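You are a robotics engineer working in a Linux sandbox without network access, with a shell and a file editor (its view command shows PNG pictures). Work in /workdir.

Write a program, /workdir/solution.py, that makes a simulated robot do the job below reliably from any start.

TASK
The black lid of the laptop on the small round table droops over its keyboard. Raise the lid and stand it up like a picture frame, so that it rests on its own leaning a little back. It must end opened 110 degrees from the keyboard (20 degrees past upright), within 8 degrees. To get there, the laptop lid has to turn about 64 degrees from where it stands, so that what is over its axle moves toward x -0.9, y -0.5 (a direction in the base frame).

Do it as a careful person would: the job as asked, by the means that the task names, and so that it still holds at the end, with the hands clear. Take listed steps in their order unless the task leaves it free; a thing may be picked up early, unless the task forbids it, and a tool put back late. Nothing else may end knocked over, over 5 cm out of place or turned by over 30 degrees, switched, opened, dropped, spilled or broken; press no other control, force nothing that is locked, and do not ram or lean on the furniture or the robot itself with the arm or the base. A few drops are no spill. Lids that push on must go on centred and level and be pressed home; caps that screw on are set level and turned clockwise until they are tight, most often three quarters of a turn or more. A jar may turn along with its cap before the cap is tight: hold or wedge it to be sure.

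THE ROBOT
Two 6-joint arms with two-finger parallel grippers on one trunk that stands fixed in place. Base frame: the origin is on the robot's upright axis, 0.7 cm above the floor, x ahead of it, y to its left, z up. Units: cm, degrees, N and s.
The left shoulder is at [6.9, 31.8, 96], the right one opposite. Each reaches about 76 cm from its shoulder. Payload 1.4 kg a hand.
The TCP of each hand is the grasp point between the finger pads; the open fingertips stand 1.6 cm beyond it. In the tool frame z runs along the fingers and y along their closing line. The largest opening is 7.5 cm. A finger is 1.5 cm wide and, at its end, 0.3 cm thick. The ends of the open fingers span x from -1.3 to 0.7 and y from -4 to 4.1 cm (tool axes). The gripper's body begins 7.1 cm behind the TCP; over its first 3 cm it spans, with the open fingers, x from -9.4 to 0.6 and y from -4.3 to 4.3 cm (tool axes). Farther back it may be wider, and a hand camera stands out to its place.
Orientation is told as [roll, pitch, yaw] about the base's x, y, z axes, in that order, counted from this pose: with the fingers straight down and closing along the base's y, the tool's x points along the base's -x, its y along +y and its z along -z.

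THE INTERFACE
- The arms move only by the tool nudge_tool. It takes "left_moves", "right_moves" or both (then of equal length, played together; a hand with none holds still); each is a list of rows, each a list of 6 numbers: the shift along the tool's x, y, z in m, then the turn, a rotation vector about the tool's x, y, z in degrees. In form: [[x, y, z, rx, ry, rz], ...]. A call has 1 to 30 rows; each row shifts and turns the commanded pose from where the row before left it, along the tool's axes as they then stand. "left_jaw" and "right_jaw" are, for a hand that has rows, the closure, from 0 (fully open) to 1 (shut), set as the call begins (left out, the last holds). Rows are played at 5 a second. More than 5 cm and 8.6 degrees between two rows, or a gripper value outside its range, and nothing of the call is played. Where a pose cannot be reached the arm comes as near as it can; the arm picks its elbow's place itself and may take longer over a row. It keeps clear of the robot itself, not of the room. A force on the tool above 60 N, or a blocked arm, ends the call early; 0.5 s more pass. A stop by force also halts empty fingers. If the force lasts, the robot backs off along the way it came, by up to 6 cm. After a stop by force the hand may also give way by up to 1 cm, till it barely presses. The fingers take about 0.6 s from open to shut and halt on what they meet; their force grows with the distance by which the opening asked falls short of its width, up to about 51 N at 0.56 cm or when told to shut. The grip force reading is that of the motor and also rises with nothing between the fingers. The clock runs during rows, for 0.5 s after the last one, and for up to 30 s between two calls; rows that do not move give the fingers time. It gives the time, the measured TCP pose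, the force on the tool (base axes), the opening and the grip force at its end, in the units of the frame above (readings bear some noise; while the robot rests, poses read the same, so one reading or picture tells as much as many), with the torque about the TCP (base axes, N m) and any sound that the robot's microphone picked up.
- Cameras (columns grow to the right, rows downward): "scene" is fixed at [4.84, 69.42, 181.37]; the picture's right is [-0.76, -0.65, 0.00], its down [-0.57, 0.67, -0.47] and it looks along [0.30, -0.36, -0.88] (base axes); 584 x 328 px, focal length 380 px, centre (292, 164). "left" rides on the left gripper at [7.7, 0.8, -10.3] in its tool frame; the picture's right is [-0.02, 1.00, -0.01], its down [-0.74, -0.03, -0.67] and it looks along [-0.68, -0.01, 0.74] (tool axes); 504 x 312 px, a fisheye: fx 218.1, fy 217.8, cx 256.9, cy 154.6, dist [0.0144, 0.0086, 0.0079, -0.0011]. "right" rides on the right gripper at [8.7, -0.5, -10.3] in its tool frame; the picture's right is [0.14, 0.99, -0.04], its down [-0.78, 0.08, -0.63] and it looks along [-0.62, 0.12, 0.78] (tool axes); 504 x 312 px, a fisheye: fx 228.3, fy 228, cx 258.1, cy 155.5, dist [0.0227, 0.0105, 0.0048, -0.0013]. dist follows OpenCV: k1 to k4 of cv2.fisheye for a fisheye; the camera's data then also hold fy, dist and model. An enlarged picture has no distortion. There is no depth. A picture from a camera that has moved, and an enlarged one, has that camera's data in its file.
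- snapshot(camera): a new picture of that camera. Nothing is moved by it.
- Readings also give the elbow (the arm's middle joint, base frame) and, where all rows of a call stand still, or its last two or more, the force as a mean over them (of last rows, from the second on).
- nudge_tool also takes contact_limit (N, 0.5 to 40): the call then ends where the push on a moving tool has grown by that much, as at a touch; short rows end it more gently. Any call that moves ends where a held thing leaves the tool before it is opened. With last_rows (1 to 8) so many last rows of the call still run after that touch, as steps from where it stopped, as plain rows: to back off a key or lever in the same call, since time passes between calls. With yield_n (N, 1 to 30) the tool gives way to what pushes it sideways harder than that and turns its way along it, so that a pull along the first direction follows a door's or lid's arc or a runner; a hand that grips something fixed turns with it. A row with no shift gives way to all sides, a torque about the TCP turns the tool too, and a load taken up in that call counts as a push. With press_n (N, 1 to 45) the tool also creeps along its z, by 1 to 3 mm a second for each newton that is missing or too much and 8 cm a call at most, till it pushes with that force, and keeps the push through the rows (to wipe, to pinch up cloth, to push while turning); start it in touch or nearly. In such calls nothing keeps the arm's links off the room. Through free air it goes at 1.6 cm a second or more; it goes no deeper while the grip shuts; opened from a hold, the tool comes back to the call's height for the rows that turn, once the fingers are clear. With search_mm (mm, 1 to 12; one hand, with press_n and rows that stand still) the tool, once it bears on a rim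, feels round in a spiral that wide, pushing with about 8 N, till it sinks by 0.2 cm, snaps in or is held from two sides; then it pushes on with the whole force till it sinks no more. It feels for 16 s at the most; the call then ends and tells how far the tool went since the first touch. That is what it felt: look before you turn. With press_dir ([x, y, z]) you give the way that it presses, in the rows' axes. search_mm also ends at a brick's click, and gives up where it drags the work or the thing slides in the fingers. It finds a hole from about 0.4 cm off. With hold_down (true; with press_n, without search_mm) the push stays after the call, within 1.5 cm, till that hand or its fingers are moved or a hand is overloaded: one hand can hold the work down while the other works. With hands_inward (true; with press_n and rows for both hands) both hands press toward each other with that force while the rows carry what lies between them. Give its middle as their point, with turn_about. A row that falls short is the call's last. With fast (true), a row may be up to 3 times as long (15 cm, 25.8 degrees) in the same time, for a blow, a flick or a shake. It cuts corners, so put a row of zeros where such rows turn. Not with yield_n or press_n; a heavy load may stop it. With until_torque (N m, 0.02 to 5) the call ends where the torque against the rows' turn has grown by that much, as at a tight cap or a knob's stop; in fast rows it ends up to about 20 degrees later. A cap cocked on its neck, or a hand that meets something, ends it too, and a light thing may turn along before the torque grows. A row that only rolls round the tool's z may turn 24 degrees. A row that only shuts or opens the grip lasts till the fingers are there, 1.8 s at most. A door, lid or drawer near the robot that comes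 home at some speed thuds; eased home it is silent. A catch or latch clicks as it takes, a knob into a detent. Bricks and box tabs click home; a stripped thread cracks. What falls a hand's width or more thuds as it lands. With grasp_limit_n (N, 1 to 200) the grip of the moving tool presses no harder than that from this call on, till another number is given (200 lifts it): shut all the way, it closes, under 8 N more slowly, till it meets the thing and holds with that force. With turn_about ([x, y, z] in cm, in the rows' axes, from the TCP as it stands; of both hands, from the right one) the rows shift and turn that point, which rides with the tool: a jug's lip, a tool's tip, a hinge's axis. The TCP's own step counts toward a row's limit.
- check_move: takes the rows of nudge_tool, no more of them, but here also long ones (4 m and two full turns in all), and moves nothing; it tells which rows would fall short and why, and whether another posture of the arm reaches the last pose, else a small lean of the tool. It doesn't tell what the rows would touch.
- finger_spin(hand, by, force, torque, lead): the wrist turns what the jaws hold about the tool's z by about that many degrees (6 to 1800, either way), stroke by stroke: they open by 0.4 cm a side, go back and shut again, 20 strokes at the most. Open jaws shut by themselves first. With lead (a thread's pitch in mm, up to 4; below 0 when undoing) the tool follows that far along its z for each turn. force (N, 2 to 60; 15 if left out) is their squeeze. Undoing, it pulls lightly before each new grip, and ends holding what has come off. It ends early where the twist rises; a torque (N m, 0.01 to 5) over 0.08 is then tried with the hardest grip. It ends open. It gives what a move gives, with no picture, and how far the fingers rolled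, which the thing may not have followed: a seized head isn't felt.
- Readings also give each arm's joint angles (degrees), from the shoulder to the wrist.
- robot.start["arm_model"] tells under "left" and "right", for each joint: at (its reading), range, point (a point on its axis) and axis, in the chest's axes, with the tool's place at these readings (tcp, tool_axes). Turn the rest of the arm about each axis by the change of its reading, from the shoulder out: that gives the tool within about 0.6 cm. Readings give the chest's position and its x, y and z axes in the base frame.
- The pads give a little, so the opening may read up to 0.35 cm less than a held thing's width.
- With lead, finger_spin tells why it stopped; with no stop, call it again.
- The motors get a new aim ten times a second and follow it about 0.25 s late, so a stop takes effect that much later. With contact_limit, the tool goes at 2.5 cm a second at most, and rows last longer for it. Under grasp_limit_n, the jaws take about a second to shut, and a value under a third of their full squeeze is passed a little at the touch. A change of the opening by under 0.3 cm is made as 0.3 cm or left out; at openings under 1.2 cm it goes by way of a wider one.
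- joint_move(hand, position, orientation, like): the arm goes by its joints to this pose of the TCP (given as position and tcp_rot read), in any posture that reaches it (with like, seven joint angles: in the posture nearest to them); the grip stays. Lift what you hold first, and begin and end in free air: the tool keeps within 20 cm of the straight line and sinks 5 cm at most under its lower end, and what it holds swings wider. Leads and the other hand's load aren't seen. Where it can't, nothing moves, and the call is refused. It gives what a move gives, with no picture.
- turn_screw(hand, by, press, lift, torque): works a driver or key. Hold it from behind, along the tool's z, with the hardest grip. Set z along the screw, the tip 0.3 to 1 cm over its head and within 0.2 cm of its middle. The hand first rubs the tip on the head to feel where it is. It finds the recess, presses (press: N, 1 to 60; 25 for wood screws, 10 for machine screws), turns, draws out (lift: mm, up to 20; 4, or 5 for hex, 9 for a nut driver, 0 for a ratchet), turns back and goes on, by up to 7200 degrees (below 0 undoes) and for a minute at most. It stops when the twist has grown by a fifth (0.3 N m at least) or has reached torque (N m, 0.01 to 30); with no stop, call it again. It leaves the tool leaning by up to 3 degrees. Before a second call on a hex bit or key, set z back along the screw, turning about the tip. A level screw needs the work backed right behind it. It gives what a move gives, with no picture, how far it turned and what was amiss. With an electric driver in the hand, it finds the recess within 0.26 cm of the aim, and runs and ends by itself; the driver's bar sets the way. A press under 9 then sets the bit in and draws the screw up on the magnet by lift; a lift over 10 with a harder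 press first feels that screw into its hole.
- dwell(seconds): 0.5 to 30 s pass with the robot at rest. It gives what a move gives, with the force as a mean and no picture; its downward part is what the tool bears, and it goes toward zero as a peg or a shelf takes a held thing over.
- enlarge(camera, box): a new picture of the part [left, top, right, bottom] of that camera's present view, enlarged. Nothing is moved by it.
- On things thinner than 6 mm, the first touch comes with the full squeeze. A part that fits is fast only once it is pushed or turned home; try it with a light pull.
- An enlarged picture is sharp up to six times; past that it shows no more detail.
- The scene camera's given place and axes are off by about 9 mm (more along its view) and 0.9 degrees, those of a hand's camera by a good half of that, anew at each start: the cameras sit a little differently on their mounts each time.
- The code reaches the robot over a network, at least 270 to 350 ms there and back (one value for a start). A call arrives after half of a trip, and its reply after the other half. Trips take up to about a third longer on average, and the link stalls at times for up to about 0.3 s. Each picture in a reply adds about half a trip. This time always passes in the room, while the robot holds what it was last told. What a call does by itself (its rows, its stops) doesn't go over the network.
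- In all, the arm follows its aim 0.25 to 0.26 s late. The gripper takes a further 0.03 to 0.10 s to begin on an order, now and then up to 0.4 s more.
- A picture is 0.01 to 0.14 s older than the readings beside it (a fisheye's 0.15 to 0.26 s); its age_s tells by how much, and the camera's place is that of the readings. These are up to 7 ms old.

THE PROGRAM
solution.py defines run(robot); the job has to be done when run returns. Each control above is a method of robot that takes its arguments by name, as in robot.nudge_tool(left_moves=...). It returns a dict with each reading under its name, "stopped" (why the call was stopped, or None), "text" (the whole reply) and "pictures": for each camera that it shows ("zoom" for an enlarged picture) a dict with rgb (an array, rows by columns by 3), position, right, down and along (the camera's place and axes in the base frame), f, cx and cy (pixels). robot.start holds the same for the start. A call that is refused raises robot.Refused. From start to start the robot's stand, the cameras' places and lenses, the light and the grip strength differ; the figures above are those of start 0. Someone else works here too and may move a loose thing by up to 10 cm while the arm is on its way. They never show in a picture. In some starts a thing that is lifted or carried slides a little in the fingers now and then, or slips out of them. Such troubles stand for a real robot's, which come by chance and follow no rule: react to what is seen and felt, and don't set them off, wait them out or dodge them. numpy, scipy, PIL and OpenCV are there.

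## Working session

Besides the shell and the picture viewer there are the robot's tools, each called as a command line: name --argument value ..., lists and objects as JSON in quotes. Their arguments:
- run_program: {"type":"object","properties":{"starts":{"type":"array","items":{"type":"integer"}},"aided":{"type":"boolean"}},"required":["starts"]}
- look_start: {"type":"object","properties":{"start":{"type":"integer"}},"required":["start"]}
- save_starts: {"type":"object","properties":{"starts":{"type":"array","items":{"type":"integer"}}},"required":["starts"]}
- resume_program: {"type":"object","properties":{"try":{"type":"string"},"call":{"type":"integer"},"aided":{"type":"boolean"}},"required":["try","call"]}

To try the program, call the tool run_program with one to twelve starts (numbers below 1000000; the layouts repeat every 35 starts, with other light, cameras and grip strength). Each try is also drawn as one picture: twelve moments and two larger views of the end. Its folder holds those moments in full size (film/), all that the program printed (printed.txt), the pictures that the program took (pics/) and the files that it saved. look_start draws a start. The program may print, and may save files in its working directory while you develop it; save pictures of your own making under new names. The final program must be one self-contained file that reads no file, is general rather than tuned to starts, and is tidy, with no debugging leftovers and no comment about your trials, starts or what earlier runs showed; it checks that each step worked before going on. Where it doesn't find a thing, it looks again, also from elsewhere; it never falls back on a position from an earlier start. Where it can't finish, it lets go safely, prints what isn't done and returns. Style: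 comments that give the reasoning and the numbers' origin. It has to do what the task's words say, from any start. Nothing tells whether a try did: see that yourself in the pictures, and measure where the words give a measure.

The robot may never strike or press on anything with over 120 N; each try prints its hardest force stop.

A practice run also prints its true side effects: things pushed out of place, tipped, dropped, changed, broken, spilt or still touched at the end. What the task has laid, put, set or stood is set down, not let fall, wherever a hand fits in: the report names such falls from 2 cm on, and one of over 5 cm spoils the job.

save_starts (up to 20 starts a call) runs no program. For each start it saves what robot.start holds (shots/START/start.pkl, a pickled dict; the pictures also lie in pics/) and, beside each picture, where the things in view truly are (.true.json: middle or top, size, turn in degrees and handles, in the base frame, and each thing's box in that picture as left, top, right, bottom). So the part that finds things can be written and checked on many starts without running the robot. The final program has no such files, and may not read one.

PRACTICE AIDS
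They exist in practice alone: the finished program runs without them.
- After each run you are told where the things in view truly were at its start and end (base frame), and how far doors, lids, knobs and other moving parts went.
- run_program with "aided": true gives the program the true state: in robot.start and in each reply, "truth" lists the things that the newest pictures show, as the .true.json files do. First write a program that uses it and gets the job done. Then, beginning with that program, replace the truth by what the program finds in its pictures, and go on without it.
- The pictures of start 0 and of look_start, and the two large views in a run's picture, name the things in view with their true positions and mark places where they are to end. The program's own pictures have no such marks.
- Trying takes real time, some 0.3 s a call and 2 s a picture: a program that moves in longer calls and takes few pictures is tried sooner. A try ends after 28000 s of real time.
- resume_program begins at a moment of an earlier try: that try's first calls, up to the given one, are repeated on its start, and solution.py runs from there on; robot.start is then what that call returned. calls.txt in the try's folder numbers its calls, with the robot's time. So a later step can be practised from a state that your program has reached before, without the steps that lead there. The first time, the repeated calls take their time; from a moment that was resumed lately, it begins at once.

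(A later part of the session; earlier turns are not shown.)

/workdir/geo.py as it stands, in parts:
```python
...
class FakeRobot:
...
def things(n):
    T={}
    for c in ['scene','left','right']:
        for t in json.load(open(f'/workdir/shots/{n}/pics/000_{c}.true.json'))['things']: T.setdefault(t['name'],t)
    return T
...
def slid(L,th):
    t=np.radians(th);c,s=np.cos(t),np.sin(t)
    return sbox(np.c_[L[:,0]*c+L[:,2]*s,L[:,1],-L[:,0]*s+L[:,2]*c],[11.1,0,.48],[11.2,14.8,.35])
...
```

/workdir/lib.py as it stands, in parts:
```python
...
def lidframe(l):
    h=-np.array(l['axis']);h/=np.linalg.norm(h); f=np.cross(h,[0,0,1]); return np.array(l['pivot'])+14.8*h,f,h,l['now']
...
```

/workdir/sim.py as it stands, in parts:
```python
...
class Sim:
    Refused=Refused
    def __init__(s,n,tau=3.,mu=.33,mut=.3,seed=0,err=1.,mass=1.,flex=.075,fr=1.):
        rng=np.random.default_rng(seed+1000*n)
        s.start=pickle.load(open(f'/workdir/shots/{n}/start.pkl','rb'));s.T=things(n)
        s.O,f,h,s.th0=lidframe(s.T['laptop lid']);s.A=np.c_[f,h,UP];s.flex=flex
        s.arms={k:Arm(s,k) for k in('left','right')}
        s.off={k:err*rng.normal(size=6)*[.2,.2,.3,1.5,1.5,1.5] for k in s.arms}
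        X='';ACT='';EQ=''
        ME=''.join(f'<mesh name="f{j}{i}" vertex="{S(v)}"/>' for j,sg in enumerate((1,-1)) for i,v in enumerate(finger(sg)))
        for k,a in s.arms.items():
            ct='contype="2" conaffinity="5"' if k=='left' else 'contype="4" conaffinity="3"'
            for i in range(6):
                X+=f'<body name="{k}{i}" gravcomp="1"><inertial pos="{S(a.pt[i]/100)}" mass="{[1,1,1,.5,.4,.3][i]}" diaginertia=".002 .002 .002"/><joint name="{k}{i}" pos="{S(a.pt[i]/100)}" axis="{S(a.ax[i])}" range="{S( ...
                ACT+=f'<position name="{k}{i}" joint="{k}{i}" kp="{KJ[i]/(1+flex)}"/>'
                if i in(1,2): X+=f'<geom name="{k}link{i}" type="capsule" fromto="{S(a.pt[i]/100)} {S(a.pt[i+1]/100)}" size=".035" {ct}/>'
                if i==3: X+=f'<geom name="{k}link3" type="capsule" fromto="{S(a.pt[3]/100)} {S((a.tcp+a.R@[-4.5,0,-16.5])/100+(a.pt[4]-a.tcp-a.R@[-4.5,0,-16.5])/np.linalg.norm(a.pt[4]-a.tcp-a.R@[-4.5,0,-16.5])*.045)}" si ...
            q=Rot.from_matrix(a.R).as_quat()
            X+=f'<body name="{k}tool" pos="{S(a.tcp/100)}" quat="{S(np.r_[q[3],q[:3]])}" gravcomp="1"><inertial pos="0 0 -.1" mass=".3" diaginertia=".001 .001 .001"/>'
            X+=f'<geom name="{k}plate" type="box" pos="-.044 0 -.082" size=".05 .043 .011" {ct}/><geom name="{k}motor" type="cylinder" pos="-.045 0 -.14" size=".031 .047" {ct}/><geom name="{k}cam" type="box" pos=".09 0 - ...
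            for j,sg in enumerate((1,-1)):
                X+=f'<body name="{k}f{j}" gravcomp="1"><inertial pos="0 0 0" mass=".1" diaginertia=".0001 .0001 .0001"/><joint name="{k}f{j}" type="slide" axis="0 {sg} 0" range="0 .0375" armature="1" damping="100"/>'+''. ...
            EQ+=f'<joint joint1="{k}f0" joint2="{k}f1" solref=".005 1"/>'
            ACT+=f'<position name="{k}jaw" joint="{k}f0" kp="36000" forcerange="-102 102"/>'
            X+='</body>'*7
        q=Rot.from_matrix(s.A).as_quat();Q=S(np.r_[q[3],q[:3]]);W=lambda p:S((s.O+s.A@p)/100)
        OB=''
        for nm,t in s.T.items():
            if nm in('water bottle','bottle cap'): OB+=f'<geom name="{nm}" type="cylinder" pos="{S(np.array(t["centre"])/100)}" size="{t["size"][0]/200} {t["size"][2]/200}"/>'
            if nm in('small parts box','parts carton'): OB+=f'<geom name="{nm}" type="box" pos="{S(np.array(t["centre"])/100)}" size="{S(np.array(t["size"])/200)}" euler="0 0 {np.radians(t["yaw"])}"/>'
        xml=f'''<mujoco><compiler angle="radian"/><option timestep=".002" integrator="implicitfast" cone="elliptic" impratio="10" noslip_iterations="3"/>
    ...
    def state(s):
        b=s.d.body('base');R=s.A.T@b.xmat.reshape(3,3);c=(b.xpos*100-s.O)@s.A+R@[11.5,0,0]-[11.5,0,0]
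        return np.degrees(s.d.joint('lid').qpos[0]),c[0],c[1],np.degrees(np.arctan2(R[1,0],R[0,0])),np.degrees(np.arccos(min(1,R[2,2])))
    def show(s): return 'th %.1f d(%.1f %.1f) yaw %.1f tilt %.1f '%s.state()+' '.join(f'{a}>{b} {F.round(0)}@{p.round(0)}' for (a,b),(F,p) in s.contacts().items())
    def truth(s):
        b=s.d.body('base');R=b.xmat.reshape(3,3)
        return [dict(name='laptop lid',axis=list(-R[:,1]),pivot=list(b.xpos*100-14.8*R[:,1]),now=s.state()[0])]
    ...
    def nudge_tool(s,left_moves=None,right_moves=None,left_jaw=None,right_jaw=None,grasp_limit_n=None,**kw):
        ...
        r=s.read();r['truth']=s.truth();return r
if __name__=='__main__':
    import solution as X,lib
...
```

```bash
cd /workdir && cp solution.py exp2.py && cat > core.py <<'EOF'
import numpy as np
from scipy.optimize import least_squares
from scipy.spatial.transform import Rotation

UP = np.array([0., 0., 1.])
JOINTS = [0, 1, 3, 4, 5, 6]
STIFFNESS = np.array([80., 80., 80., 10., 10., 10.])
FLEX = 0.075
MAX_LEAD = 21.
LID_LENGTH, HALF_WIDTH, SCREEN, BACK = 22.3, 14.8, 0.13, 0.83
GOAL = 110.


def turn(axis, angle):
    x, y, z = axis
    k = np.array([[0, -z, y], [z, 0, -x], [-y, x, 0]])
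    return np.eye(3) + np.sin(angle) * k + (1 - np.cos(angle)) * k @ k


def degrees_of(rotation):
    return Rotation.from_matrix(rotation).as_rotvec(degrees=True)


def lid_axes(angle):
    c, s = np.cos(np.radians(angle)), np.sin(np.radians(angle))
    return np.array([c, 0, s]), np.array([-s, 0, c])


class Laptop:
    def __init__(self, hinge, yaw, angle):
        self.hinge, self.yaw, self.angle = np.array(hinge, float), yaw, angle
        self.axes = turn(UP, np.radians(yaw))

    def world(self, p):
        return self.hinge + np.asarray(p) @ self.axes.T

    def local(self, p):
        return (np.asarray(p) - self.hinge) @ self.axes


class Arm:
    def __init__(self, start, side):
        self.side = side
        model = start['arm_model'][side]
        chest, axes = np.array(start['chest position']), np.array(start['chest axes'])
        self.at = np.array(model['at'])[JOINTS]
        self.points = np.array(model['point'])[JOINTS] @ axes + chest
        self.axes = np.array(model['axis'])[JOINTS] @ axes
        self.axes /= np.linalg.norm(self.axes, axis=1)[:, None]
        self.tcp = np.array(model['tcp']) @ axes + chest
        self.tool = Rotation.from_matrix((np.array(model['tool_axes']) @ axes).T).as_matrix()
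        self.low, self.high = np.array(model['range'])[JOINTS].T + [[8], [-8]]
        self.low[2] = 24
        self.high[3] -= 10
        self.aim = self.at.copy()
        self.read(start)

    def read(self, reply):
        self.joints = np.array(reply[self.side + '_joint angles'])[JOINTS]
        self.width = reply[self.side + '_width']
        self.force = np.array(reply[self.side + '_contact_force'])
        self.torque = np.array(reply[self.side + '_wrist_torque'])

    def chain(self, q):
        rot, shift, points, axes = np.eye(3), np.zeros(3), [], []
        for point, axis, angle in zip(self.points, self.axes, np.radians(q - self.at)):
            points.append(rot @ point + shift)
            axes.append(rot @ axis)
            step = turn(axis, angle)
            shift, rot = shift + rot @ (point - step @ point), rot @ step
        return rot @ self.tcp + shift, rot @ self.tool, np.array(points), np.array(axes)

    def pose(self, q):
        return self.chain(q)[:2]

    def bent(self):
        return self.joints - FLEX * (self.aim - self.joints)

    def solve(self, errors, seed, hold=0.01):
        fit = least_squares(lambda q: np.r_[errors(q), hold * (q - seed)], np.clip(seed, self.low + .1, self.high - .1),
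                            bounds=(self.low, self.high), xtol=1e-4, ftol=1e-4)
        return fit.x

    def reach(self, point, rot, seed, on_tool=(0, 0, 0)):
        def errors(q):
            p, r = self.pose(q)
            return np.r_[p + r @ on_tool - point, 0.1 * degrees_of(rot.T @ r)]
        return self.solve(errors, seed, 0.001)

    def shifted(self, q, shift):
        p, r = self.pose(q)
        return self.reach(p + shift, r, q)

    def lead(self, q, point, force, moment=(0, 0, 0)):
        _, _, points, axes = self.chain(q)
        torques = np.sum(axes * (np.cross((point - points) / 100, force) + moment), axis=1)
        return np.degrees(torques / STIFFNESS) * (1 + FLEX)

    def capped(self, q, lead):
        here = self.pose(self.joints)[0]
        for scale in np.linspace(1, 0, 41):
            if np.linalg.norm(self.pose(q + scale * lead)[0] - here) <= MAX_LEAD:
                break
        return q + scale * lead


class Halted(Exception):
    pass


class Rig:
    def __init__(self, robot):
        self.robot = robot
        self.left, self.right = Arm(robot.start, 'left'), Arm(robot.start, 'right')

    def move(self, goals, jaws=None, step=3., wait=0, **options):
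        count = 1
        while True:
            paths = {arm: [arm.pose(arm.aim + (q - arm.aim) * k / count) for k in range(count + 1)] for arm, q in goals.items()}
            rows = {arm: [[*(r0.T @ (p1 - p0) / 100), *degrees_of(r0.T @ r1)] for (p0, r0), (p1, r1) in zip(path, path[1:])]
                    for arm, path in paths.items()}
            every = np.vstack(list(rows.values()))
            longest = max(100 * np.linalg.norm(every[:, :3], axis=1).max(), np.linalg.norm(every[:, 3:], axis=1).max() / 2.2)
            if longest <= step:
                break
            count = max(count + 1, int(count * longest / step))
        for arm, opening in (jaws or {}).items():
            options[arm.side + '_jaw'] = float(np.clip(1 - opening / 7.5, 0, 1))
        for first in range(0, count + wait, 30):
            moves = {arm.side + '_moves': np.array(r + [[0.] * 6] * wait)[first:first + 30].tolist() for arm, r in rows.items()}
            reply = self.robot.nudge_tool(**moves, **options)
            for arm in (self.left, self.right):
                arm.read(reply)
            if reply['stopped']:
                for arm in goals:
                    arm.aim = arm.joints - arm.lead(arm.joints, arm.pose(arm.joints)[0], arm.force, arm.torque) / (1 + FLEX)
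                raise Halted(reply['stopped'])
        for arm, q in goals.items():
            arm.aim = q


# ---------------------------------------------------------------- hand shape
def lower_tip(opening):
    return np.array([0.7, -opening / 2 - 0.25, 1.6])


def corners(opening):
    g = opening / 2
    return np.array([[-9.4, g + 2.8, -6.3], [0.7, g + 2.8, -6.3], [-9.4, 4.3, -9.3], [0.6, 4.3, -9.3], [-9.4, -4.3, -9.3]])


def lever_pose(arm, laptop, angle, opening, spot, seed):
    along, normal = lid_axes(angle)
    tip, hand = lower_tip(opening), corners(opening)

    def errors(q):
        p, r = arm.pose(q)
        to_local = lambda v: laptop.local(p + np.asarray(v) @ r.T)
        foot, other, camera, motor = to_local([tip, tip * [1, -1, 1], [9, 0, -11.8], [-4.5, 0, -16]])
        points = to_local(hand)
        depth = points @ normal
        weights = np.exp(4 * (depth - depth.max()))
        touch = weights @ points / weights.sum()
        return np.r_[2 * (foot[0] - spot[0]), foot[1] - spot[1], 10 * foot[2], 4 * (depth.max() - SCREEN),
                     3 * max(0, 3 - HALF_WIDTH - points[0, 1]), 3 * max(0, touch @ along - 19.5), 3 * max(0, 2.5 - camera[2]),
                     3 * max(0, min(motor[1] + HALF_WIDTH + 4, motor @ normal + 4)), 3 * max(0, opening / 15 - other[2]),
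                     5 * (r[:, 2] @ laptop.axes - [.1, .78, -.62])]
    return arm.solve(errors, seed, 0.02)


def lever_touch(arm, laptop, q, opening):
    p, r = arm.pose(q)
    points = laptop.local(p + corners(opening)[[0, 2]] @ r.T)
    radius = np.hypot(points[:, 0], points[:, 2])
    angles = np.degrees(np.arctan2(points[:, 2], points[:, 0]) - SCREEN / radius)
    k = angles.argmax()
    return angles[k], radius[k], laptop.world(points[k])


def grip_pose(arm, laptop, angle, across, seed, depth=3.2):
    along, normal = lid_axes(angle)
    edge = LID_LENGTH * along + SCREEN * normal

    def shape(r):
        pad = -r[:, 1] @ laptop.axes
        skew = np.clip(np.arctan2(-pad @ along, pad @ normal), 0, 1.35)
        deep = min(depth, 7.5 / np.tan(skew + 1e-6) - 0.7 / np.sin(skew + 1e-6))
        return pad, skew, deep, deep * np.tan(skew) + 0.7 / np.cos(skew)

    def errors(q):
        p, r = arm.pose(q)
        pad, skew, deep, opening = shape(r)
        touch = laptop.local(p + r @ [-1, opening / 2, 1.6 - deep])
        return np.r_[10 * (touch - edge)[[0, 2]], .7 * (touch[1] - across), 30 * pad[1],
                     .05 * (np.degrees(np.arctan2(-pad @ along, pad @ normal)) - 10), 3 * r[:, 2] @ laptop.axes[:, 1]]
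    q = arm.solve(errors, seed)
    _, skew, _, opening = shape(arm.pose(q)[1])
    return q, np.degrees(skew), opening


def pointing(laptop, yaw, pitch, roll):
    down = Rotation.from_euler('ZYZ', [laptop.yaw + yaw, 90 + pitch, roll], degrees=True)
    return down.as_matrix()


def camera_pose(arm, eye, target, seed):
    def errors(q):
        p, r = arm.pose(q)
        camera = p + r @ [8.2, 0, -10.3]
        sight = (target - camera) @ r
        return np.r_[.3 * (camera - eye), 40 * (sight / np.linalg.norm(sight) - [-.36, 0, .93]), 5 * r[2, 1]]
    return arm.solve(errors, seed)
EOF
cat > job.py <<'EOF'
from core import *
LOG=lambda *a,**k:None
SPOT=np.array([14.7,-11.,0])
TIP=np.array([0,0,1.6])
GRIP_SEED=np.array([30,65,30,50,88,-78.])
class Job(Rig):
    def views(self,laptop):
        qr=camera_pose(self.right,laptop.world([0,-42,30]),laptop.world([9,-4,6]),np.array([10,45,70,10,40,-20.]))
        ql=camera_pose(self.left,laptop.world([-28,4,36]),laptop.world([6,0,8]),np.array([20,20,70,50,90,0.]))
        return {self.right:qr,self.left:ql}
    def stop_pose(self,laptop,p):
        return self.left.reach(laptop.world(p),pointing(laptop,-20,35,90),np.array([35,60,90,-30,97,-85.]),TIP)
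    def enter(self,laptop):
        left,right=self.left,self.right
        seed=right.reach(laptop.world(SPOT),pointing(laptop,80,36,15),np.array([5,70,45,30,40,-25.]),lower_tip(0))
        q=lever_pose(right,laptop,min(laptop.angle-6,52),0,SPOT,seed)
        way=[right.shifted(q,laptop.axes@d) for d in ([-4,-17,9],[-2,-13,3.5],[0,-7,1.8],[0,0,1.2])]
        self.move({right:way[0],left:self.stop_pose(laptop,[-8,-6,12])},{right:0,left:0})
        self.move({right:way[1],left:self.stop_pose(laptop,[-3,-8,3])},step=2)
        self.look('near')
        self.move({right:way[2],left:self.stop_pose(laptop,[-2.5,-8,0])},step=2)
        self.move({right:way[3],left:self.stop_pose(laptop,[-2.5,-8,-2.5])},step=1.5)
        LOG(self,'inserted')
        return q
    def lever(self,laptop,q):
        left,right=self.left,self.right
        stop=self.stop_pose(laptop,[0,-8,-1.4]);heel=laptop.world([0,-8,-1.4])
        def push(q,opening,torque,angle):
            along,normal=lid_axes(angle);p,r=right.pose(q);_,radius,touch=lever_touch(right,laptop,q,opening)
            on_lid=torque/radius*(normal-.2*along);on_base=np.array([min(4,torque/60),0,-max(12,(torque-20)/SPOT[0])])
            lead=right.lead(q,touch,laptop.axes@on_lid)+right.lead(q,p+r@lower_tip(opening),laptop.axes@on_base)
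            back=max(2,-.8*(on_lid[0]+on_base[0]))
            self.move({right:right.capped(q,lead),left:stop+left.lead(stop,heel,laptop.axes@[back,0,-4])},{right:opening},step=1.5,wait=1)
            return lever_touch(right,laptop,right.bent(),right.width)[0]
        first=plan=min(laptop.angle-6,52);torque=0.
        reached=push(q,0,0,plan);LOG(self,'seated',est=reached)
        torque=60.;stuck=0;end=73
        for _ in range(30):
            if reached>plan-4: plan=min(end,max(plan+3.5,min(reached+2,laptop.angle+2)))
            opening=np.interp(plan,[46,66],[0,7.5])
            q=lever_pose(right,laptop,plan,opening,SPOT,q)
            before,reached=reached,push(q,opening,torque,plan)
            LOG(self,'lever',plan=plan,tau=torque,est=reached)
            stuck=stuck+1 if reached<before+.7 and torque>=380 else 0
            if reached>end-1.5 or stuck>=2: break
            torque=np.clip(torque+np.clip(12*(plan-reached),-40,60),40,380)
        return q,torque
    def press(self,laptop,force,q):
        p,r=self.right.pose(q)
        return self.right.capped(q,self.right.lead(q,p+r@lower_tip(self.right.width),laptop.axes@force))
    def pull(self,laptop,seat,torque,across=0.):
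        left,right=self.left,self.right
        q,skew,opening=grip_pose(left,laptop,laptop.angle,across,GRIP_SEED)
        r=left.pose(q)[1];side=r[:,1]*2*(opening/7.5)**2
        self.move({left:left.shifted(q,side-8*r[:,2]+2*UP)},{left:7.5})
        self.look('hook')
        self.move({left:left.shifted(q,side-3*r[:,2])},step=2)
        self.move({left:left.shifted(q,side)},step=1.5)
        self.move({left:left.shifted(q,-.4*side),right:self.press(laptop,[4,0,-26],seat)},step=1.5)
        def seen():
            p,r=left.pose(left.bent());tip=laptop.local(p+r@[0,-left.width/2,1.6])
            return np.degrees(np.arctan2(tip[2],tip[0])-BACK/np.hypot(tip[0],tip[2]))
        LOG(self,'straddle',skew=skew,w=opening,est=seen())
        plan=laptop.angle;reached=plan;stuck=0;torque*=.6
        for k in range(30):
            if k and reached>plan-5: plan=min(GOAL,plan+4)
            along,normal=lid_axes(plan)
            q,skew,opening=grip_pose(left,laptop,plan,across,q)
            lead=left.lead(q,laptop.world(LID_LENGTH*along+[0,across,0]),laptop.axes@(.55*torque/LID_LENGTH*normal-6*along),-laptop.axes[:,1]*.45*torque/100)
            self.move({left:left.capped(q,lead)},{left:0},step=1.5,wait=1 if k else 4,grasp_limit_n=35)
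            before,reached=reached,seen()
            LOG(self,'pull',plan=plan,tau=torque,est=reached,skew=skew,w=opening)
            if left.width<.25: break
            stuck=stuck+1 if reached<before+.5 and torque>=480 else 0
            if reached>GOAL-1 or stuck>=2: break
            torque=np.clip(torque+np.clip(10*(plan-reached),-40,50),20,480)
        q=left.bent()
        self.move({left:q},step=2,wait=1);LOG(self,'relaxed',est=seen())
        self.move({left:q},{left:7.5},wait=2)
        r=left.pose(q)[1]
        self.move({left:left.shifted(q,-7*r[:,2]+r[:,1]*left_gap(opening))},step=2);LOG(self,'off')
def left_gap(opening): return 2*(opening/7.5)**2
def run(robot,look):
    job=Job(robot);left,right=job.left,job.right
    job.look=lambda tag:look(job,tag)
    laptop=job.look('start')
    job.move(job.views(laptop),{left:0,right:0})
    laptop=job.look('views')
    q=job.enter(laptop)
    q,torque=job.lever(laptop,q)
    seat=lever_pose(right,laptop,min(66,lever_touch(right,laptop,right.bent(),right.width)[0]-4),7.5,SPOT,q)
    job.move({right:job.press(laptop,[1,0,-15],seat),left:job.stop_pose(laptop,[-2.5,-8,0])},step=2)
    job.move({left:job.stop_pose(laptop,[-10,-4,14])})
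    job.move({left:job.views(laptop)[left]})
    laptop=job.look('levered');LOG(job,'levered')
    job.pull(laptop,seat,torque)
    job.move({right:seat},step=2)
    job.move({right:right.shifted(seat,laptop.axes@[1,-3,5])},step=2)
    job.move({right:right.shifted(seat,laptop.axes@[-2,-15,10])})
    v=job.views(laptop);job.move(v,{left:0,right:0})
    job.look('end');LOG(job,'end')
EOF
python - <<'EOF'
import re
s=open('/workdir/sim.py').read()
s=s.replace("def __init__(s,n,tau=3.,mu=.33,mut=.3,","def __init__(s,n,tau=3.,mu=.33,mut=.3,pad=.9,")
s=s.replace("""for i in range(4))+'</body>'""","""for i in range(4))+f'<geom name="{k}f{j}_p" type="box" pos="-.0015 {sg*.0006} -.004" size=".0075 .0008 .0197" friction="{pad} .002 .0001" {ct}/></body>'""")
s=s[:s.index("if __name__")]
open('/workdir/sim.py','w').write(s)
EOF
cat > try1.py <<'EOF'
import sys,job,core
from sim import *
def one(n,verbose=False,noise=0,**kw):
    s=Sim(n,**kw);rng=np.random.default_rng(n+kw.get('seed',0));e=rng.normal(size=5)*noise;rec={}
    def look(j,tag):
        O,f,h,th=lidframe(s.truth()[0]);return core.Laptop(O+e[:3]*[.5,.5,.4],np.degrees(np.arctan2(f[1],f[0]))+e[3],th+1.5*e[4])
    def log(j,tag,**k):
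        rec[tag]=s.state()
        if verbose:print(tag,' '.join('%s %.0f'%x for x in k.items()),'w%.1f %.1f|'%(j.left.width,j.right.width),s.show().replace('left','L').replace('right','R').replace('. ',' ').replace('  ',' '))
    job.LOG=log
    try: job.run(s,look);msg=''
    except core.Halted as x: msg=str(x)
    bad={k:round(v) for k,v in s.hits.items() if k[1] not in('lid','base','table') or not k[0][-2:] in('f0','f1','te')}
    return f"{n} {kw} lev {rec.get('levered',[0])[0]:.0f} "+'th %.1f d(%.1f %.1f) yaw %.1f tilt %.1f'%s.state()+f' maxtilt {s.maxtilt:.0f} lead {s.maxlead:.0f} t {s.d.time:.0f} {bad} {msg}'
if __name__=='__main__':
    print(one(int(sys.argv[1]),True,tau=float(sys.argv[2]),err=0))
EOF
time python try1.py 8 3 | cut -c1-230
```

```text
inserted  w-0.0 0.0| th 50.5 d(0.0 0.0) yaw 0.0 tilt 0.0 Lf1>table [ 0 -0 -1.]@[-2 -8 -2.]
seated est 44 w-0.0 -0.0| th 50.5 d(0.0 0.0) yaw 0.0 tilt 0.0 Lf1>table [ 1 0 -3.]@[-0 -8 -2.] Rf1>base [ 1  2 -13.]@[ 14 -12 -0.]
lever plan 48 tau 60 est 48 w-0.0 0.7| th 50.5 d(0.0 0.0) yaw 0.1 tilt 0.0 Lf1>table [ 1 0 -3.]@[-0 -8 -2.] Rf1>base [ 1  1 -12.]@[ 14 -12 -0.]
lever plan 51 tau 63 est 50 w-0.0 2.0| th 50.5 d(-0.0 0.0) yaw -0.0 tilt 0.0 Lf1>table [ 1 0 -3.]@[-0 -8 -2.] Rmotor>lid [-5 5 1.]@[ 12 -15 14.] Rf1>base [ 2 -2 -12.]@[ 15 -12 -0.]
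lever plan 55 tau 82 est 53 w-0.0 3.3| th 52.9 d(-0.0 0.0) yaw -0.1 tilt 0.0 Lf1>table [-1 0 -4.]@[-0 -8 -1.] Lf0>base [ 5 -0 -1.]@[ 0 -8 -1.] Rplate>lid [-14 -4  7.]@[ 12 -11 16.] Rf1>base [ 5  2 -18.]@[ 15 -12 -0.]
lever plan 58 tau 105 est 55 w-0.0 4.7| th 54.9 d(-0.1 0.0) yaw -0.2 tilt 0.0 Lf1>table [-1 0 -4.]@[-0 -8 -1.] Lf0>base [ 6 -0 -1.]@[ 0 -8 -1.] Rplate>lid [-16 -2  5.]@[ 11 -12 15.] Rf1>base [ 5  0 -16.]@[ 16 -12 -0.]
lever plan 62 tau 145 est 58 w-0.0 6.0| th 57.2 d(-0.1 0.0) yaw -0.3 tilt 0.0 Lf1>table [-1 -0 -4.]@[-0 -8 -1.] Lf0>base [11 -1 -3.]@[-0 -8 -1.] Rplate>lid [-18 -1  5.]@[ 10 -12 15.] Rf1>base [ 3  0 -13.]@[ 16 -12 -0.]
lever plan 62 tau 198 est 58 w-0.0 6.0| th 57.3 d(-0.1 -0.0) yaw -0.3 tilt 0.4 Lf1>table [-1 0 -2.]@[-0 -8 -1.] Lf0>base [11 -1 -3.]@[-0 -8 -1.] Rplate>lid [-18 -2  5.]@[ 9 -12 15.] Rf1>base [ 3  1 -13.]@[ 16 -12  0.]
lever plan 65 tau 244 est 59 w-0.0 7.2| th 58.6 d(-0.1 -0.0) yaw -0.3 tilt 0.0 Lf1>table [-0 0 -2.]@[-1 -8 -1.] Lf0>base [12 -1 -3.]@[-0 -8 -1.] Rf0>lid [-20  1  6.]@[ 8 -9 13.] Rf1>base [ 4 -1 -16.]@[ 17 -12 -0.]
lever plan 65 tau 304 est 59 w-0.0 7.2| th 58.7 d(-0.1 -0.0) yaw -0.4 tilt 0.0 Lf1>table [ 1 0 -2.]@[-1 -8 -1.] Lf0>base [12 0 -2.]@[-0 -8 -1.] Rf0>lid [-22  0  5.]@[ 8 -9 13.] Rf1>base [ 3 -1 -18.]@[ 17 -12 -0.]
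lever plan 65 tau 364 est 60 w-0.0 7.2| th 59.2 d(-0.1 -0.0) yaw -0.4 tilt 0.0 Lf1>table [ 0 0 -1.]@[-1 -8 -1.] Lf0>base [15 0 -2.]@[-0 -8 -1.] Rf0>lid [-22 -0  5.]@[ 7 -9 13.] Rf1>base [ 2  0 -21.]@[ 17 -12 -0.]
lever plan 65 tau 380 est 60 w-0.0 7.2| th 59.3 d(-0.1 -0.0) yaw -0.4 tilt 0.0 Lf1>table [ 0 0 -1.]@[-0 -8 -1.] Lf0>base [16 0 -2.]@[-0 -8 -1.] Rf0>lid [-22 -0  5.]@[ 7 -9 13.] Rf1>base [ 1  1 -22.]@[ 17 -12 -0.]
lever plan 65 tau 380 est 60 w-0.0 7.2| th 59.4 d(-0.1 -0.0) yaw -0.4 tilt 0.0 Lf1>table [ 0 0 -1.]@[-0 -8 -1.] Lf0>base [16 0 -3.]@[-0 -8 -1.] Rf0>lid [-22  0  5.]@[ 7 -9 13.] Rf1>base [ 1  1 -22.]@[ 17 -12 -0.]
levered  w0.0 7.3| th 59.4 d(-0.1 -0.0) yaw -0.4 tilt 0.0 Rf1>base [ -1  1 -14.]@[ 17 -12 -0.]
straddle skew 77 w 7 est 60 w7.5 7.3| th 59.2 d(-0.0 0.0) yaw -0.6 tilt 0.0 Lf1>lid [ 5 -2 -5.]@[ 8 2 15.] Rf1>base [ 3 -0 -24.]@[ 17 -12 -0.]
pull plan 59 tau 228 est 59 skew 77 w 7 w0.0 7.3| th 58.5 d(0.0 0.0) yaw -0.7 tilt 0.0 Lf0>lid [ 3 -1 -3.]@[10 0 17.] Rf1>base [ 3 -0 -24.]@[ 17 -12 -0.]
relaxed est 59 w-0.0 7.3| th 58.5 d(0.0 0.0) yaw -0.7 tilt 0.0 Lf0>lid [ 1 -0 -0.]@[10 0 17.] Rf1>base [ 3 -0 -24.]@[ 17 -12 -0.]
off  w7.5 7.3| th 58.4 d(0.1 0.0) yaw -0.8 tilt 0.0 Rf1>base [ 3 -0 -24.]@[ 17 -12 -0.]
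end  w-0.0 0.0| th 58.4 d(-0.6 -0.4) yaw -3.6 tilt 0.0 
8 {'tau': 3.0, 'err': 0} lev 59 th 58.4 d(-0.6 -0.4) yaw -3.6 tilt 0.0 maxtilt 0 lead 19 t 57 {('rightmotor', 'lid'): 13} 
real	0m3.731s
user	0m3.557s
sys	0m0.154s
```

```bash
cd /workdir && python - <<'EOF'
s=open('core.py').read()
s=s.replace("foot, other, camera, motor = to_local([tip, tip * [1, -1, 1], [9, 0, -11.8], [-4.5, 0, -16]])","foot, other, camera = to_local([tip, tip * [1, -1, 1], [9, 0, -11.8]])\n        motor = to_local([[-4.5, 0, z] for z in (-12, -16, -20)])\n        room = np.hypot(np.maximum(0, -HALF_WIDTH - motor[:, 1]), np.maximum(0, -motor @ normal))")
s=s.replace("3 * max(0, min(motor[1] + HALF_WIDTH + 4, motor @ normal + 4))","3 * np.maximum(0, 4.2 - room)")
open('core.py','w').write(s)
s=open('job.py').read()
a=s.index("    def lever(self");b=s.index("    def press(")
s=s[:a]+'''    def lever(self,laptop,q):
        left,right=self.left,self.right
        stop=self.stop_pose(laptop,[0,-8,-1.4]);heel=laptop.world([0,-8,-1.4])
        def push(q,opening,torque,angle,ahead):
            along,normal=lid_axes(angle);p,r=right.pose(q);_,radius,touch=lever_touch(right,laptop,q,opening)
            on_lid=torque/radius*(normal-.3*along);on_base=np.array([ahead,0,-max(12,(torque-50)/SPOT[0])])
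            lead=right.lead(q,touch,laptop.axes@on_lid)+right.lead(q,p+r@lower_tip(opening),laptop.axes@on_base)
            back=max(2,-.8*(on_lid[0]+on_base[0]))
            self.move({right:right.capped(q,lead),left:stop+left.lead(stop,heel,laptop.axes@[back,0,-4])},{right:opening},step=1.5,wait=1)
            p,r=right.pose(right.bent())
            return lever_touch(right,laptop,right.bent(),right.width)[0],laptop.local(p+r@lower_tip(right.width))
        reached,foot=push(q,0,0,46,0);LOG(self,'seated',est=reached,f=foot[0],z=foot[2]*10)
        torque=40.;stuck=0;end=73;ahead=0;opening=0
        for _ in range(40):
            plan=min(end+1,reached+3)
            opening=max(opening,np.interp(plan,[47,67],[0,7.5]))
            q=lever_pose(right,laptop,plan,opening,SPOT,q)
            before=reached;reached,foot=push(q,opening,torque,plan,ahead)
            LOG(self,'lever',tau=torque,ah=ahead,est=reached,f=foot[0],z=foot[2]*10)
            stuck=stuck+1 if reached<before+.5 and torque>=420 else 0
            if reached>end or stuck>=3: break
            torque=np.clip(torque+np.clip(25*(2.5-(reached-before)),-40,50),30,420)
            ahead=np.clip(.7*ahead+2*(SPOT[0]-foot[0]),-6,4)
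        return q,torque
'''+s[b:]
open('job.py','w').write(s)
EOF
time python try1.py 8 3 | cut -c1-230 | sed 's/Lf1>table [^R]*Lf0>base/L/'
```

```text
inserted  w-0.0 0.0| th 50.5 d(0.0 0.0) yaw 0.0 tilt 0.0 Lf1>table [ 0 -0 -1.]@[-2 -8 -2.]
seated est 44 f 14 z -0 w-0.0 -0.0| th 50.5 d(0.0 0.0) yaw 0.0 tilt 0.0 Lf1>table [ 1 0 -3.]@[-0 -8 -2.] Rf1>base [ 1  2 -13.]@[ 14 -12 -0.]
lever tau 40 ah 0 est 44 f 14 z -0 w-0.0 0.1| th 50.5 d(0.0 0.0) yaw 0.0 tilt 0.0 Lf1>table [ 1 0 -3.]@[-0 -8 -2.] Rf1>base [ -0  1 -12.]@[ 14 -12 -0.]
lever tau 90 ah 1 est 45 f 14 z -0 w-0.0 0.2| th 50.5 d(0.0 0.0) yaw 0.0 tilt 0.0 L [1 0 0.]@[ 0 -8 -1.] Rf1>base [ -0  1 -11.]@[ 14 -12 -0.]
lever tau 140 ah 1 est 45 f 14 z -0 w-0.0 0.2| th 50.5 d(0.0 0.0) yaw 0.0 tilt 0.0 L [1 0 0.]@[ 0 -8 -1.] Rf1>base [ -0  2 -10.]@[ 14 -12 -0.]
lever tau 187 ah 1 est 46 f 14 z -0 w-0.0 0.5| th 50.5 d(0.0 0.0) yaw 0.0 tilt 0.0 L [ 3 0 -0.]@[ 0 -8 -1.] Rf1>base [-1 2 -9.]@[ 14 -12 -0.]
lever tau 229 ah 1 est 47 f 14 z -0 w-0.0 0.8| th 50.5 d(0.0 0.0) yaw 0.0 tilt 0.0 L [ 4 1 -1.]@[ 0 -8 -1.] Rf1>base [-1 2 -9.]@[ 14 -12 -0.]
lever tau 268 ah 2 est 48 f 14 z -0 w-0.0 1.1| th 50.5 d(0.0 0.0) yaw 0.1 tilt 0.0 L [ 6 1 -1.]@[ 0 -8 -1.] Rf1>base [ -1  3 -11.]@[ 14 -11 -0.]
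lever tau 301 ah 2 est 50 f 14 z -0 w-0.0 1.6| th 50.5 d(0.0 0.0) yaw 0.1 tilt 0.0 L [ 7 1 -1.]@[ 0 -8 -1.] Rf1>base [ -1  3 -13.]@[ 14 -11 -0.]
lever tau 327 ah 2 est 51 f 14 z -0 w-0.0 2.1| th 50.6 d(0.0 0.0) yaw 0.1 tilt 0.0 L [ 8 1 -1.]@[ 0 -8 -1.] Rplate>lid [-16  1 10.]@[ 10 -14 13.] Rf1>base [ 5  0 -22.]@[ 14 -11 -0.]
lever tau 368 ah 2 est 51 f 15 z -0 w-0.0 2.4| th 51.1 d(0.0 0.0) yaw 0.1 tilt 0.0 L [ 9 1 -1.]@[ 0 -8 -1.] Rplate>lid [-18  0  9.]@[ 10 -14 13.] Rf1>base [ 5  1 -24.]@[ 15 -11 -0.]
lever tau 418 ah 2 est 51 f 15 z -0 w-0.0 2.5| th 51.3 d(0.0 0.0) yaw 0.1 tilt 0.0 L [12 1 -1.]@[ 0 -8 -1.] Rplate>lid [-18  1  7.]@[ 11 -13 14.] Rf1>base [ 2  0 -25.]@[ 15 -11 -0.]
lever tau 420 ah 1 est 51 f 15 z -0 w-0.0 2.7| th 51.6 d(0.0 0.0) yaw 0.1 tilt 0.0 L [12 1 -1.]@[ 0 -8 -1.] Rplate>lid [-18  1  7.]@[ 11 -13 14.] Rf1>base [ 1  0 -24.]@[ 15 -11 -0.]
lever tau 420 ah 1 est 52 f 15 z -0 w-0.0 2.8| th 51.8 d(0.0 0.0) yaw 0.1 tilt 0.0 L [12 1 -1.]@[ 0 -8 -1.] Rplate>lid [-17  1  6.]@[ 11 -13 15.] Rf1>base [ 1 -0 -24.]@[ 15 -11 -0.]
lever tau 420 ah 1 est 52 f 15 z -0 w-0.0 2.8| th 52.0 d(0.0 0.0) yaw 0.1 tilt 0.0 L [13 1 -1.]@[ 0 -8 -1.] Rplate>lid [-17  1  6.]@[ 11 -13 15.] Rf1>base [ 0 -0 -24.]@[ 15 -11 -0.]
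levered  w0.0 2.8| th 52.0 d(0.0 0.0) yaw 0.1 tilt 0.0 Rf1>base [ 1  3 -14.]@[ 15 -11 -0.]
straddle skew 77 w 7 est 48 w7.5 2.8| th 51.9 d(1.9 0.3) yaw -4.1 tilt 0.0 Lf1>lid [ 5 -2 -5.]@[12 3 14.] Rf1>base [ 3  1 -23.]@[ 16 -11 -0.]
pull plan 52 tau 252 est 49 skew 77 w 7 w-0.0 2.8| th 51.8 d(1.9 0.3) yaw -4.1 tilt 0.0 Lf1>lid [ 2 -1 -1.]@[13 0 15.] Rf1>base [ 2  1 -23.]@[ 16 -11 -0.]
relaxed est 49 w0.0 2.8| th 51.8 d(1.9 0.3) yaw -4.1 tilt 0.0 Rf1>base [ 2  1 -23.]@[ 16 -11 -0.]
off  w7.5 2.8| th 51.8 d(1.9 0.3) yaw -4.1 tilt 0.0 Rf1>base [ 2  1 -23.]@[ 16 -11 -0.]
end  w-0.0 0.0| th 51.8 d(1.7 0.2) yaw -4.9 tilt 0.0 
8 {'tau': 3.0, 'err': 0} lev 52 th 51.8 d(1.7 0.2) yaw -4.9 tilt 0.0 maxtilt 0 lead 19 t 58 {} 
real	0m3.257s
user	0m3.377s
sys	0m0.072s
```

```bash
cd /workdir && cat > st7.py <<'EOF'
from job import *
import geo,sys
np.set_printoptions(precision=1,suppress=True,linewidth=200)
def lap(s):
    O,f,h,th=geo.lidframe(geo.things(s)['laptop lid']);return Laptop(O,np.degrees(np.arctan2(f[1],f[0])),th)
if __name__=='__main__':
  for s in map(int,sys.argv[1:]):
    L=lap(s);a=Arm(geo.FakeRobot(s).start,'right');print(s)
    q=a.reach(L.world(SPOT),pointing(L,80,36,15),np.array([5,70,45,30,40,-25.]),lower_tip(0))
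    for th in (40,46,52,58,64,70,74):
        w=np.interp(th,[47,67],[0,7.5]);q=lever_pose(a,L,th,w,SPOT,q);p,r=a.pose(q);C=L.local(p+corners(w)@r.T);u,n=lid_axes(th);Rl=L.axes.T@r
        e=Rotation.from_matrix(Rl).as_euler('ZYZ',degrees=True)-[0,90,0]
        print(' ',th,L.local(p+r@lower_tip(w)),'n',C@n,'h',C[:,1],'r',(C@u)[[0,2]],'ypr',e.round(0),'q',q.round(0))
EOF
python st7.py 3 8 33 | sed 's/  */ /g'
```

```text
3
 40 [15. -9.9 -0. ] n [-2.6 -2.6 0.4 0.4 -6.7] h [-12. -14.4 -13.5 -15.9 -18.3] r [22.4 22.8] ypr [74. 35. 41.] q [ 1. 74. 49. 19. 46. -1.]
 46 [ 14.5 -11. 0. ] n [-3.8 -3. -0.7 0.1 -7.2] h [-11.2 -14.6 -12.3 -15.7 -17.7] r [21.5 22.1] ypr [70. 42. 33.] q [ 3. 69. 53. 23. 55. -7.]
 52 [ 14.3 -11.3 0. ] n [-3.6 -2.4 -1.2 -0. -7.6] h [-10.6 -13.5 -12.3 -15.2 -17.9] r [20.2 21. ] ypr [64. 40. 29.] q [ 4. 62. 69. 8. 57. -3.]
 58 [ 14.1 -11.4 0. ] n [-2.8 -1.5 -1.3 -0.1 -7.9] h [ -9.7 -12.6 -12.2 -15. -17.6] r [18.8 19.8] ypr [62. 36. 24.] q [ 5. 58. 80. -4. 57. -4.]
 64 [ 14. -11.6 0. ] n [-2.3 -0.5 -1.9 -0.1 -8.7] h [ -8.4 -11.6 -11.6 -14.8 -16.8] r [17.9 19. ] ypr [64. 35. 21.] q [ 6. 56. 84. -6. 57. -6.]
 70 [ 13.9 -11.2 0. ] n [-0.8 -0.1 -1.4 -0.7 -9. ] h [ -7.2 -12.6 -10.4 -15.7 -14. ] r [15.2 17.2] ypr [71. 39. 9.] q [ 7. 56. 81. 4. 54. -26.]
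 74 [ 13.6 -11.1 0. ] n [-1. -0.2 -1.6 -0.9 -9.3] h [ -6.8 -12.5 -9.8 -15.5 -13.3] r [14.2 16.3] ypr [69. 40. 4.] q [ 8. 55. 83. 2. 57. -29.]
8
 40 [15.1 -9.6 -0. ] n [-2.6 -2.6 0.4 0.4 -6.5] h [-12. -14. -13.5 -15.5 -18.5] r [22.3 22.6] ypr [72. 34. 41.] q [-5. 85. 24. 35. 44. -4.]
 46 [ 14.5 -11. 0. ] n [-3.7 -3. -0.6 0.1 -7.1] h [-11.2 -14.6 -12.3 -15.7 -17.8] r [21.4 22.1] ypr [70. 42. 33.] q [ -4. 82. 26. 41. 51. -13.]
 52 [ 14.2 -11.3 0. ] n [-3.8 -2.4 -1.4 -0. -7.8] h [-10.5 -13.5 -12.1 -15.2 -17.8] r [20.3 21.2] ypr [65. 41. 30.] q [ -3. 70. 51. 24. 53. -10.]
 58 [ 14.1 -11.4 0. ] n [-2.7 -1.5 -1.3 -0.1 -7.9] h [ -9.6 -12.6 -12.1 -15.1 -17.5] r [18.7 19.7] ypr [63. 36. 24.] q [ -3. 62. 68. 8. 52. -11.]
 64 [ 14. -11.6 0. ] n [-2.2 -0.5 -1.9 -0.1 -8.7] h [ -8.4 -11.7 -11.6 -14.8 -16.8] r [17.9 19. ] ypr [64. 35. 21.] q [ -2. 60. 73. 5. 52. -12.]
 70 [ 13.9 -11.2 0. ] n [-0.8 -0.1 -1.4 -0.7 -9.1] h [ -7.2 -12.5 -10.4 -15.7 -14. ] r [15.2 17.2] ypr [71. 39. 9.] q [ -1. 60. 69. 15. 50. -33.]
 74 [ 13.6 -11.1 0. ] n [-1. -0.2 -1.6 -0.9 -9.3] h [ -6.8 -12.5 -9.8 -15.5 -13.3] r [14.2 16.3] ypr [69. 40. 4.] q [ 0. 58. 73. 12. 53. -35.]
33
 40 [15.5 -9.4 -0.1] n [-2. -2. 1.2 1.2 -4.4] h [-12.8 -12.3 -13.7 -13.1 -20.2] r [21.7 21.7] ypr [52. 34. 39.] q [ 7. 87. 24. 19. 61. 18.]
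 46 [ 15. -10.8 -0. ] n [-2.8 -2.8 0.4 0.4 -5.2] h [-12.2 -13.7 -13. -14.5 -19.4] r [20.8 20.9] ypr [54. 37. 28.] q [ 7. 85. 24. 24. 61. 3.]
 52 [ 14.5 -11.2 0. ] n [-3.3 -2.4 -0.8 0.1 -7. ] h [-11.2 -13.2 -12.8 -14.8 -18.8] r [20. 20.6] ypr [59. 36. 28.] q [ 6. 85. 24. 26. 57. -0.]
 58 [ 14.1 -11.4 0. ] n [-2.8 -1.5 -1.3 -0.1 -7.9] h [ -9.7 -12.5 -12.2 -15. -17.6] r [18.8 19.8] ypr [62. 36. 24.] q [ 7. 80. 33. 24. 54. -7.]
 64 [ 14. -11.5 0. ] n [-2.2 -0.5 -1.8 -0.1 -8.7] h [ -8.4 -11.7 -11.6 -14.8 -16.8] r [17.8 19. ] ypr [64. 35. 21.] q [ 8. 75. 43. 18. 54. -10.]
 70 [ 13.9 -11.2 0. ] n [-0.8 -0.1 -1.4 -0.7 -9.1] h [ -7.2 -12.5 -10.4 -15.6 -14. ] r [15.3 17.2] ypr [71. 39. 9.] q [ 9. 77. 36. 29. 52. -30.]
 74 [ 13.6 -11.1 0. ] n [-1. -0.2 -1.6 -0.9 -9.3] h [ -6.7 -12.5 -9.8 -15.5 -13.3] r [14.2 16.3] ypr [69. 40. 4.] q [ 9. 73. 44. 25. 54. -33.]
```

```bash
cd /workdir && cat > st8.py <<'EOF'
from st7 import *
def edges(w):
    g=w/2;V=corners(w)[:4];E=[]
    for a,b in [(V[0],V[1]),(V[2],V[3]),(V[1],[.7,g+.25,1.6]),(V[0],[-.6,g+.25,1.6]),(V[3],[.6,-4.3,-9.3]),(V[2],[-9.4,-4.3,-9.3]),(V[2],V[2]+[0,0,2.2]),(V[3],V[3]+[0,0,2.2])]:
        E+=[np.array(a)+(np.array(b)-a)*t for t in np.linspace(0,1,6)]
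    return np.array(E)
def design(a,L,th,k,w,q0,tau=320,show=False):
    u,n=lid_axes(th);tip=lower_tip(w);V=corners(w)[k];E=edges(w);dist=np.linalg.norm(E-V,axis=1);g=w/2
    low=np.array([[.7,-g-2.8,-6.3],[-9.4,-g-2.8,-6.3],[.6,-4.3,-9.3],[-9.4,-4.3,-9.3],[.7,g+.25,1.6]])
    def f(q,info=False):
        p,r=a.pose(q);T=lambda v:L.local(p+np.asarray(v)@r.T)
        foot,c,cam=T([tip,V,[9,0,-11.8]]);M=T([[-4.5,0,z] for z in(-12,-16,-20)]+[[9,0,-11.8]])
        dE=geo.slid(T(E),th);dM=geo.slid(M,th)-[3.1,3.1,3.3,2.2]
        r2=c@u;Fl=tau/r2*(n-.25*u);o=a.lead(q,L.world(c),L.axes@Fl)+a.lead(q,L.world(foot),L.axes@[3,0,-(tau-50)/14.5]);lead=np.linalg.norm(a.pose(q+o)[0]-p)
        if info: return f"k{k} w{w} foot{foot[:2]} r2 {r2:.1f} ch {c[1]:.1f} n {c@n:.1f} ypr{(Rotation.from_matrix(L.axes.T@r).as_euler('ZYZ',degrees=True)-[0,90,0]).round(0)} q{q.round(0)} lead {lead:.0f}"
        return np.r_[3*(foot[0]-14.7),.3*(foot[1]+10),10*foot[2],8*(c@n-.13),3*max(0,-12-c[1]),3*max(0,r2-20),3*max(0,2.3-cam[2]),3*np.maximum(0,np.minimum(1,.06*dist)-dE-.02),3*np.maximum(0,.8-dM),3*np.maximum(0,np.r_[[.7]*4,w/20]-T(low)[:,2]),.25*lead]
    q=a.solve(f,q0,.001);return (f(q)**2).sum(),f(q,True),q
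if __name__=='__main__':
  for s in map(int,sys.argv[1:]):
    L=lap(s);a=Arm(geo.FakeRobot(s).start,'right');print(s)
    for th in (42,48,54,60,66,71):
        R=[]
        for k in range(4):
            B=[]
            for w in (0,3.75,7.5):
                for ypr in ((80,36,10),(55,28,55)):
                    B.append(design(a,L,th,k,w,a.reach(L.world(SPOT),pointing(L,*ypr),np.array([5,70,45,30,40,-25.]),lower_tip(w)))[:2])
            R.append(min(B))
        for c,i in sorted(R)[:2]:print(' ',th,'%.0f'%c,i)
EOF
(python st8.py 33 > /tmp/a.txt & python st8.py 3 > /tmp/b.txt; wait); cat /tmp/a.txt /tmp/b.txt | sed 's/  */ /g'
```

```text
33
 42 8 k0 w0 foot[ 14.6 -12.5] r2 19.5 ch -11.7 n 0.1 ypr[57. 39. 14.] q[ 6. 84. 24. 29. 60. -15.] lead 11
 42 11 k1 w3.75 foot[ 14.6 -10.2] r2 13.7 ch -12.0 n 0.1 ypr[59. 29. 65.] q[ 4. 88. 24. 17. 52. 39.] lead 12
 48 11 k0 w3.75 foot[ 14.6 -13. ] r2 19.2 ch -11.5 n 0.1 ypr[65. 35. 23.] q[ 5. 84. 24. 30. 51. -12.] lead 12
 48 13 k3 w7.5 foot[14.6 -8.9] r2 17.3 ch -12.0 n 0.1 ypr[49. 34. 87.] q[ 6. 87. 24. 18. 63. 67.] lead 14
 54 13 k1 w7.5 foot[ 14.6 -10. ] r2 13.9 ch -12.0 n 0.1 ypr[68. 20. 60.] q[ 3. 89. 24. 10. 40. 33.] lead 14
 54 14 k2 w0 foot[ 14.6 -12.4] r2 18.5 ch -12.0 n 0.1 ypr[58. 40. 6.] q[ 7. 83. 24. 31. 59. -24.] lead 14
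 60 17 k2 w3.75 foot[ 14.6 -12.7] r2 17.3 ch -12.0 n 0.1 ypr[67. 40. 3.] q[ 7. 83. 24. 36. 53. -35.] lead 16
 60 18 k0 w7.5 foot[ 14.8 -14.6] r2 17.5 ch -11.9 n 0.1 ypr[73. 34. 19.] q[ 3. 83. 24. 37. 44. -25.] lead 15
 66 21 k0 w7.5 foot[ 14.5 -14.2] r2 15.3 ch -11.1 n 0.1 ypr[76. 38. 9.] q[ 5. 83. 24. 41. 46. -39.] lead 17
 66 26 k2 w3.75 foot[ 14.3 -12.1] r2 15.4 ch -12.0 n 0.1 ypr[72. 40. -8.] q[ 7. 83. 24. 39. 51. -51.] lead 18
 71 27 k0 w7.5 foot[ 14.3 -14.6] r2 13.8 ch -12.0 n 0.1 ypr[78. 39. 2.] q[ 4. 82. 24. 45. 46. -51.] lead 19
 71 35 k2 w7.5 foot[ 14.2 -11.7] r2 15.2 ch -12.0 n 0.0 ypr[78. 40. -4.] q[ 7. 82. 24. 44. 48. -54.] lead 19
3
 42 7 k3 w0 foot[ 14.6 -10.8] r2 17.2 ch -12.0 n 0.1 ypr[60. 58. 75.] q[ 4. 82. 24. 49. 70. 39.] lead 10
 42 7 k0 w0 foot[ 14.7 -13.2] r2 19.1 ch -10.7 n 0.2 ypr[74. 47. 10.] q[ 3. 69. 51. 33. 56. -36.] lead 10
 48 7 k0 w0 foot[ 14.6 -11.6] r2 17.1 ch -11.2 n 0.1 ypr[91. 40. -1.] q[ 2. 83. 24. 55. 43. -67.] lead 11
 48 7 k3 w7.5 foot[ 14.6 -10.6] r2 17.8 ch -12.0 n 0.1 ypr[73. 44. 74.] q[ 3. 82. 24. 42. 55. 30.] lead 11
 54 7 k2 w3.75 foot[ 14.6 -11.5] r2 19.5 ch -12.0 n 0.1 ypr[91. 42. 16.] q[ 3. 82. 24. 55. 45. -48.] lead 11
 54 10 k1 w7.5 foot[ 14.6 -10.4] r2 14.0 ch -12.0 n 0.1 ypr[87. 33. 53.] q[ 2. 84. 24. 45. 38. -3.] lead 13
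 60 9 k0 w7.5 foot[ 14.6 -11.7] r2 17.9 ch -11.6 n 0.1 ypr[97. 33. 23.] q[ 1. 83. 24. 59. 35. -50.] lead 11
 60 10 k2 w3.75 foot[ 14.6 -11.7] r2 17.3 ch -12.0 n 0.1 ypr[94. 47. 2.] q[ 4. 81. 24. 61. 49. -67.] lead 12
 66 12 k0 w7.5 foot[ 14.6 -11.8] r2 15.7 ch -12.0 n 0.1 ypr[99. 38. 12.] q[ 2. 82. 24. 64. 38. -65.] lead 14
 66 14 k2 w7.5 foot[ 14.6 -12.1] r2 16.4 ch -12.0 n 0.1 ypr[100. 52. 2.] q[ 5. 80. 24. 67. 53. -74.] lead 14
 71 16 k0 w7.5 foot[ 14.5 -11.9] r2 13.9 ch -12.0 n 0.1 ypr[101. 45. 4.] q[ 3. 81. 24. 67. 45. -76.] lead 16
 71 22 k2 w7.5 foot[ 14.3 -14.5] r2 14.7 ch -12.1 n 0.1 ypr[102. 66. -4.] q[ 7. 77. 28. 70. 66. -81.] lead 15
```

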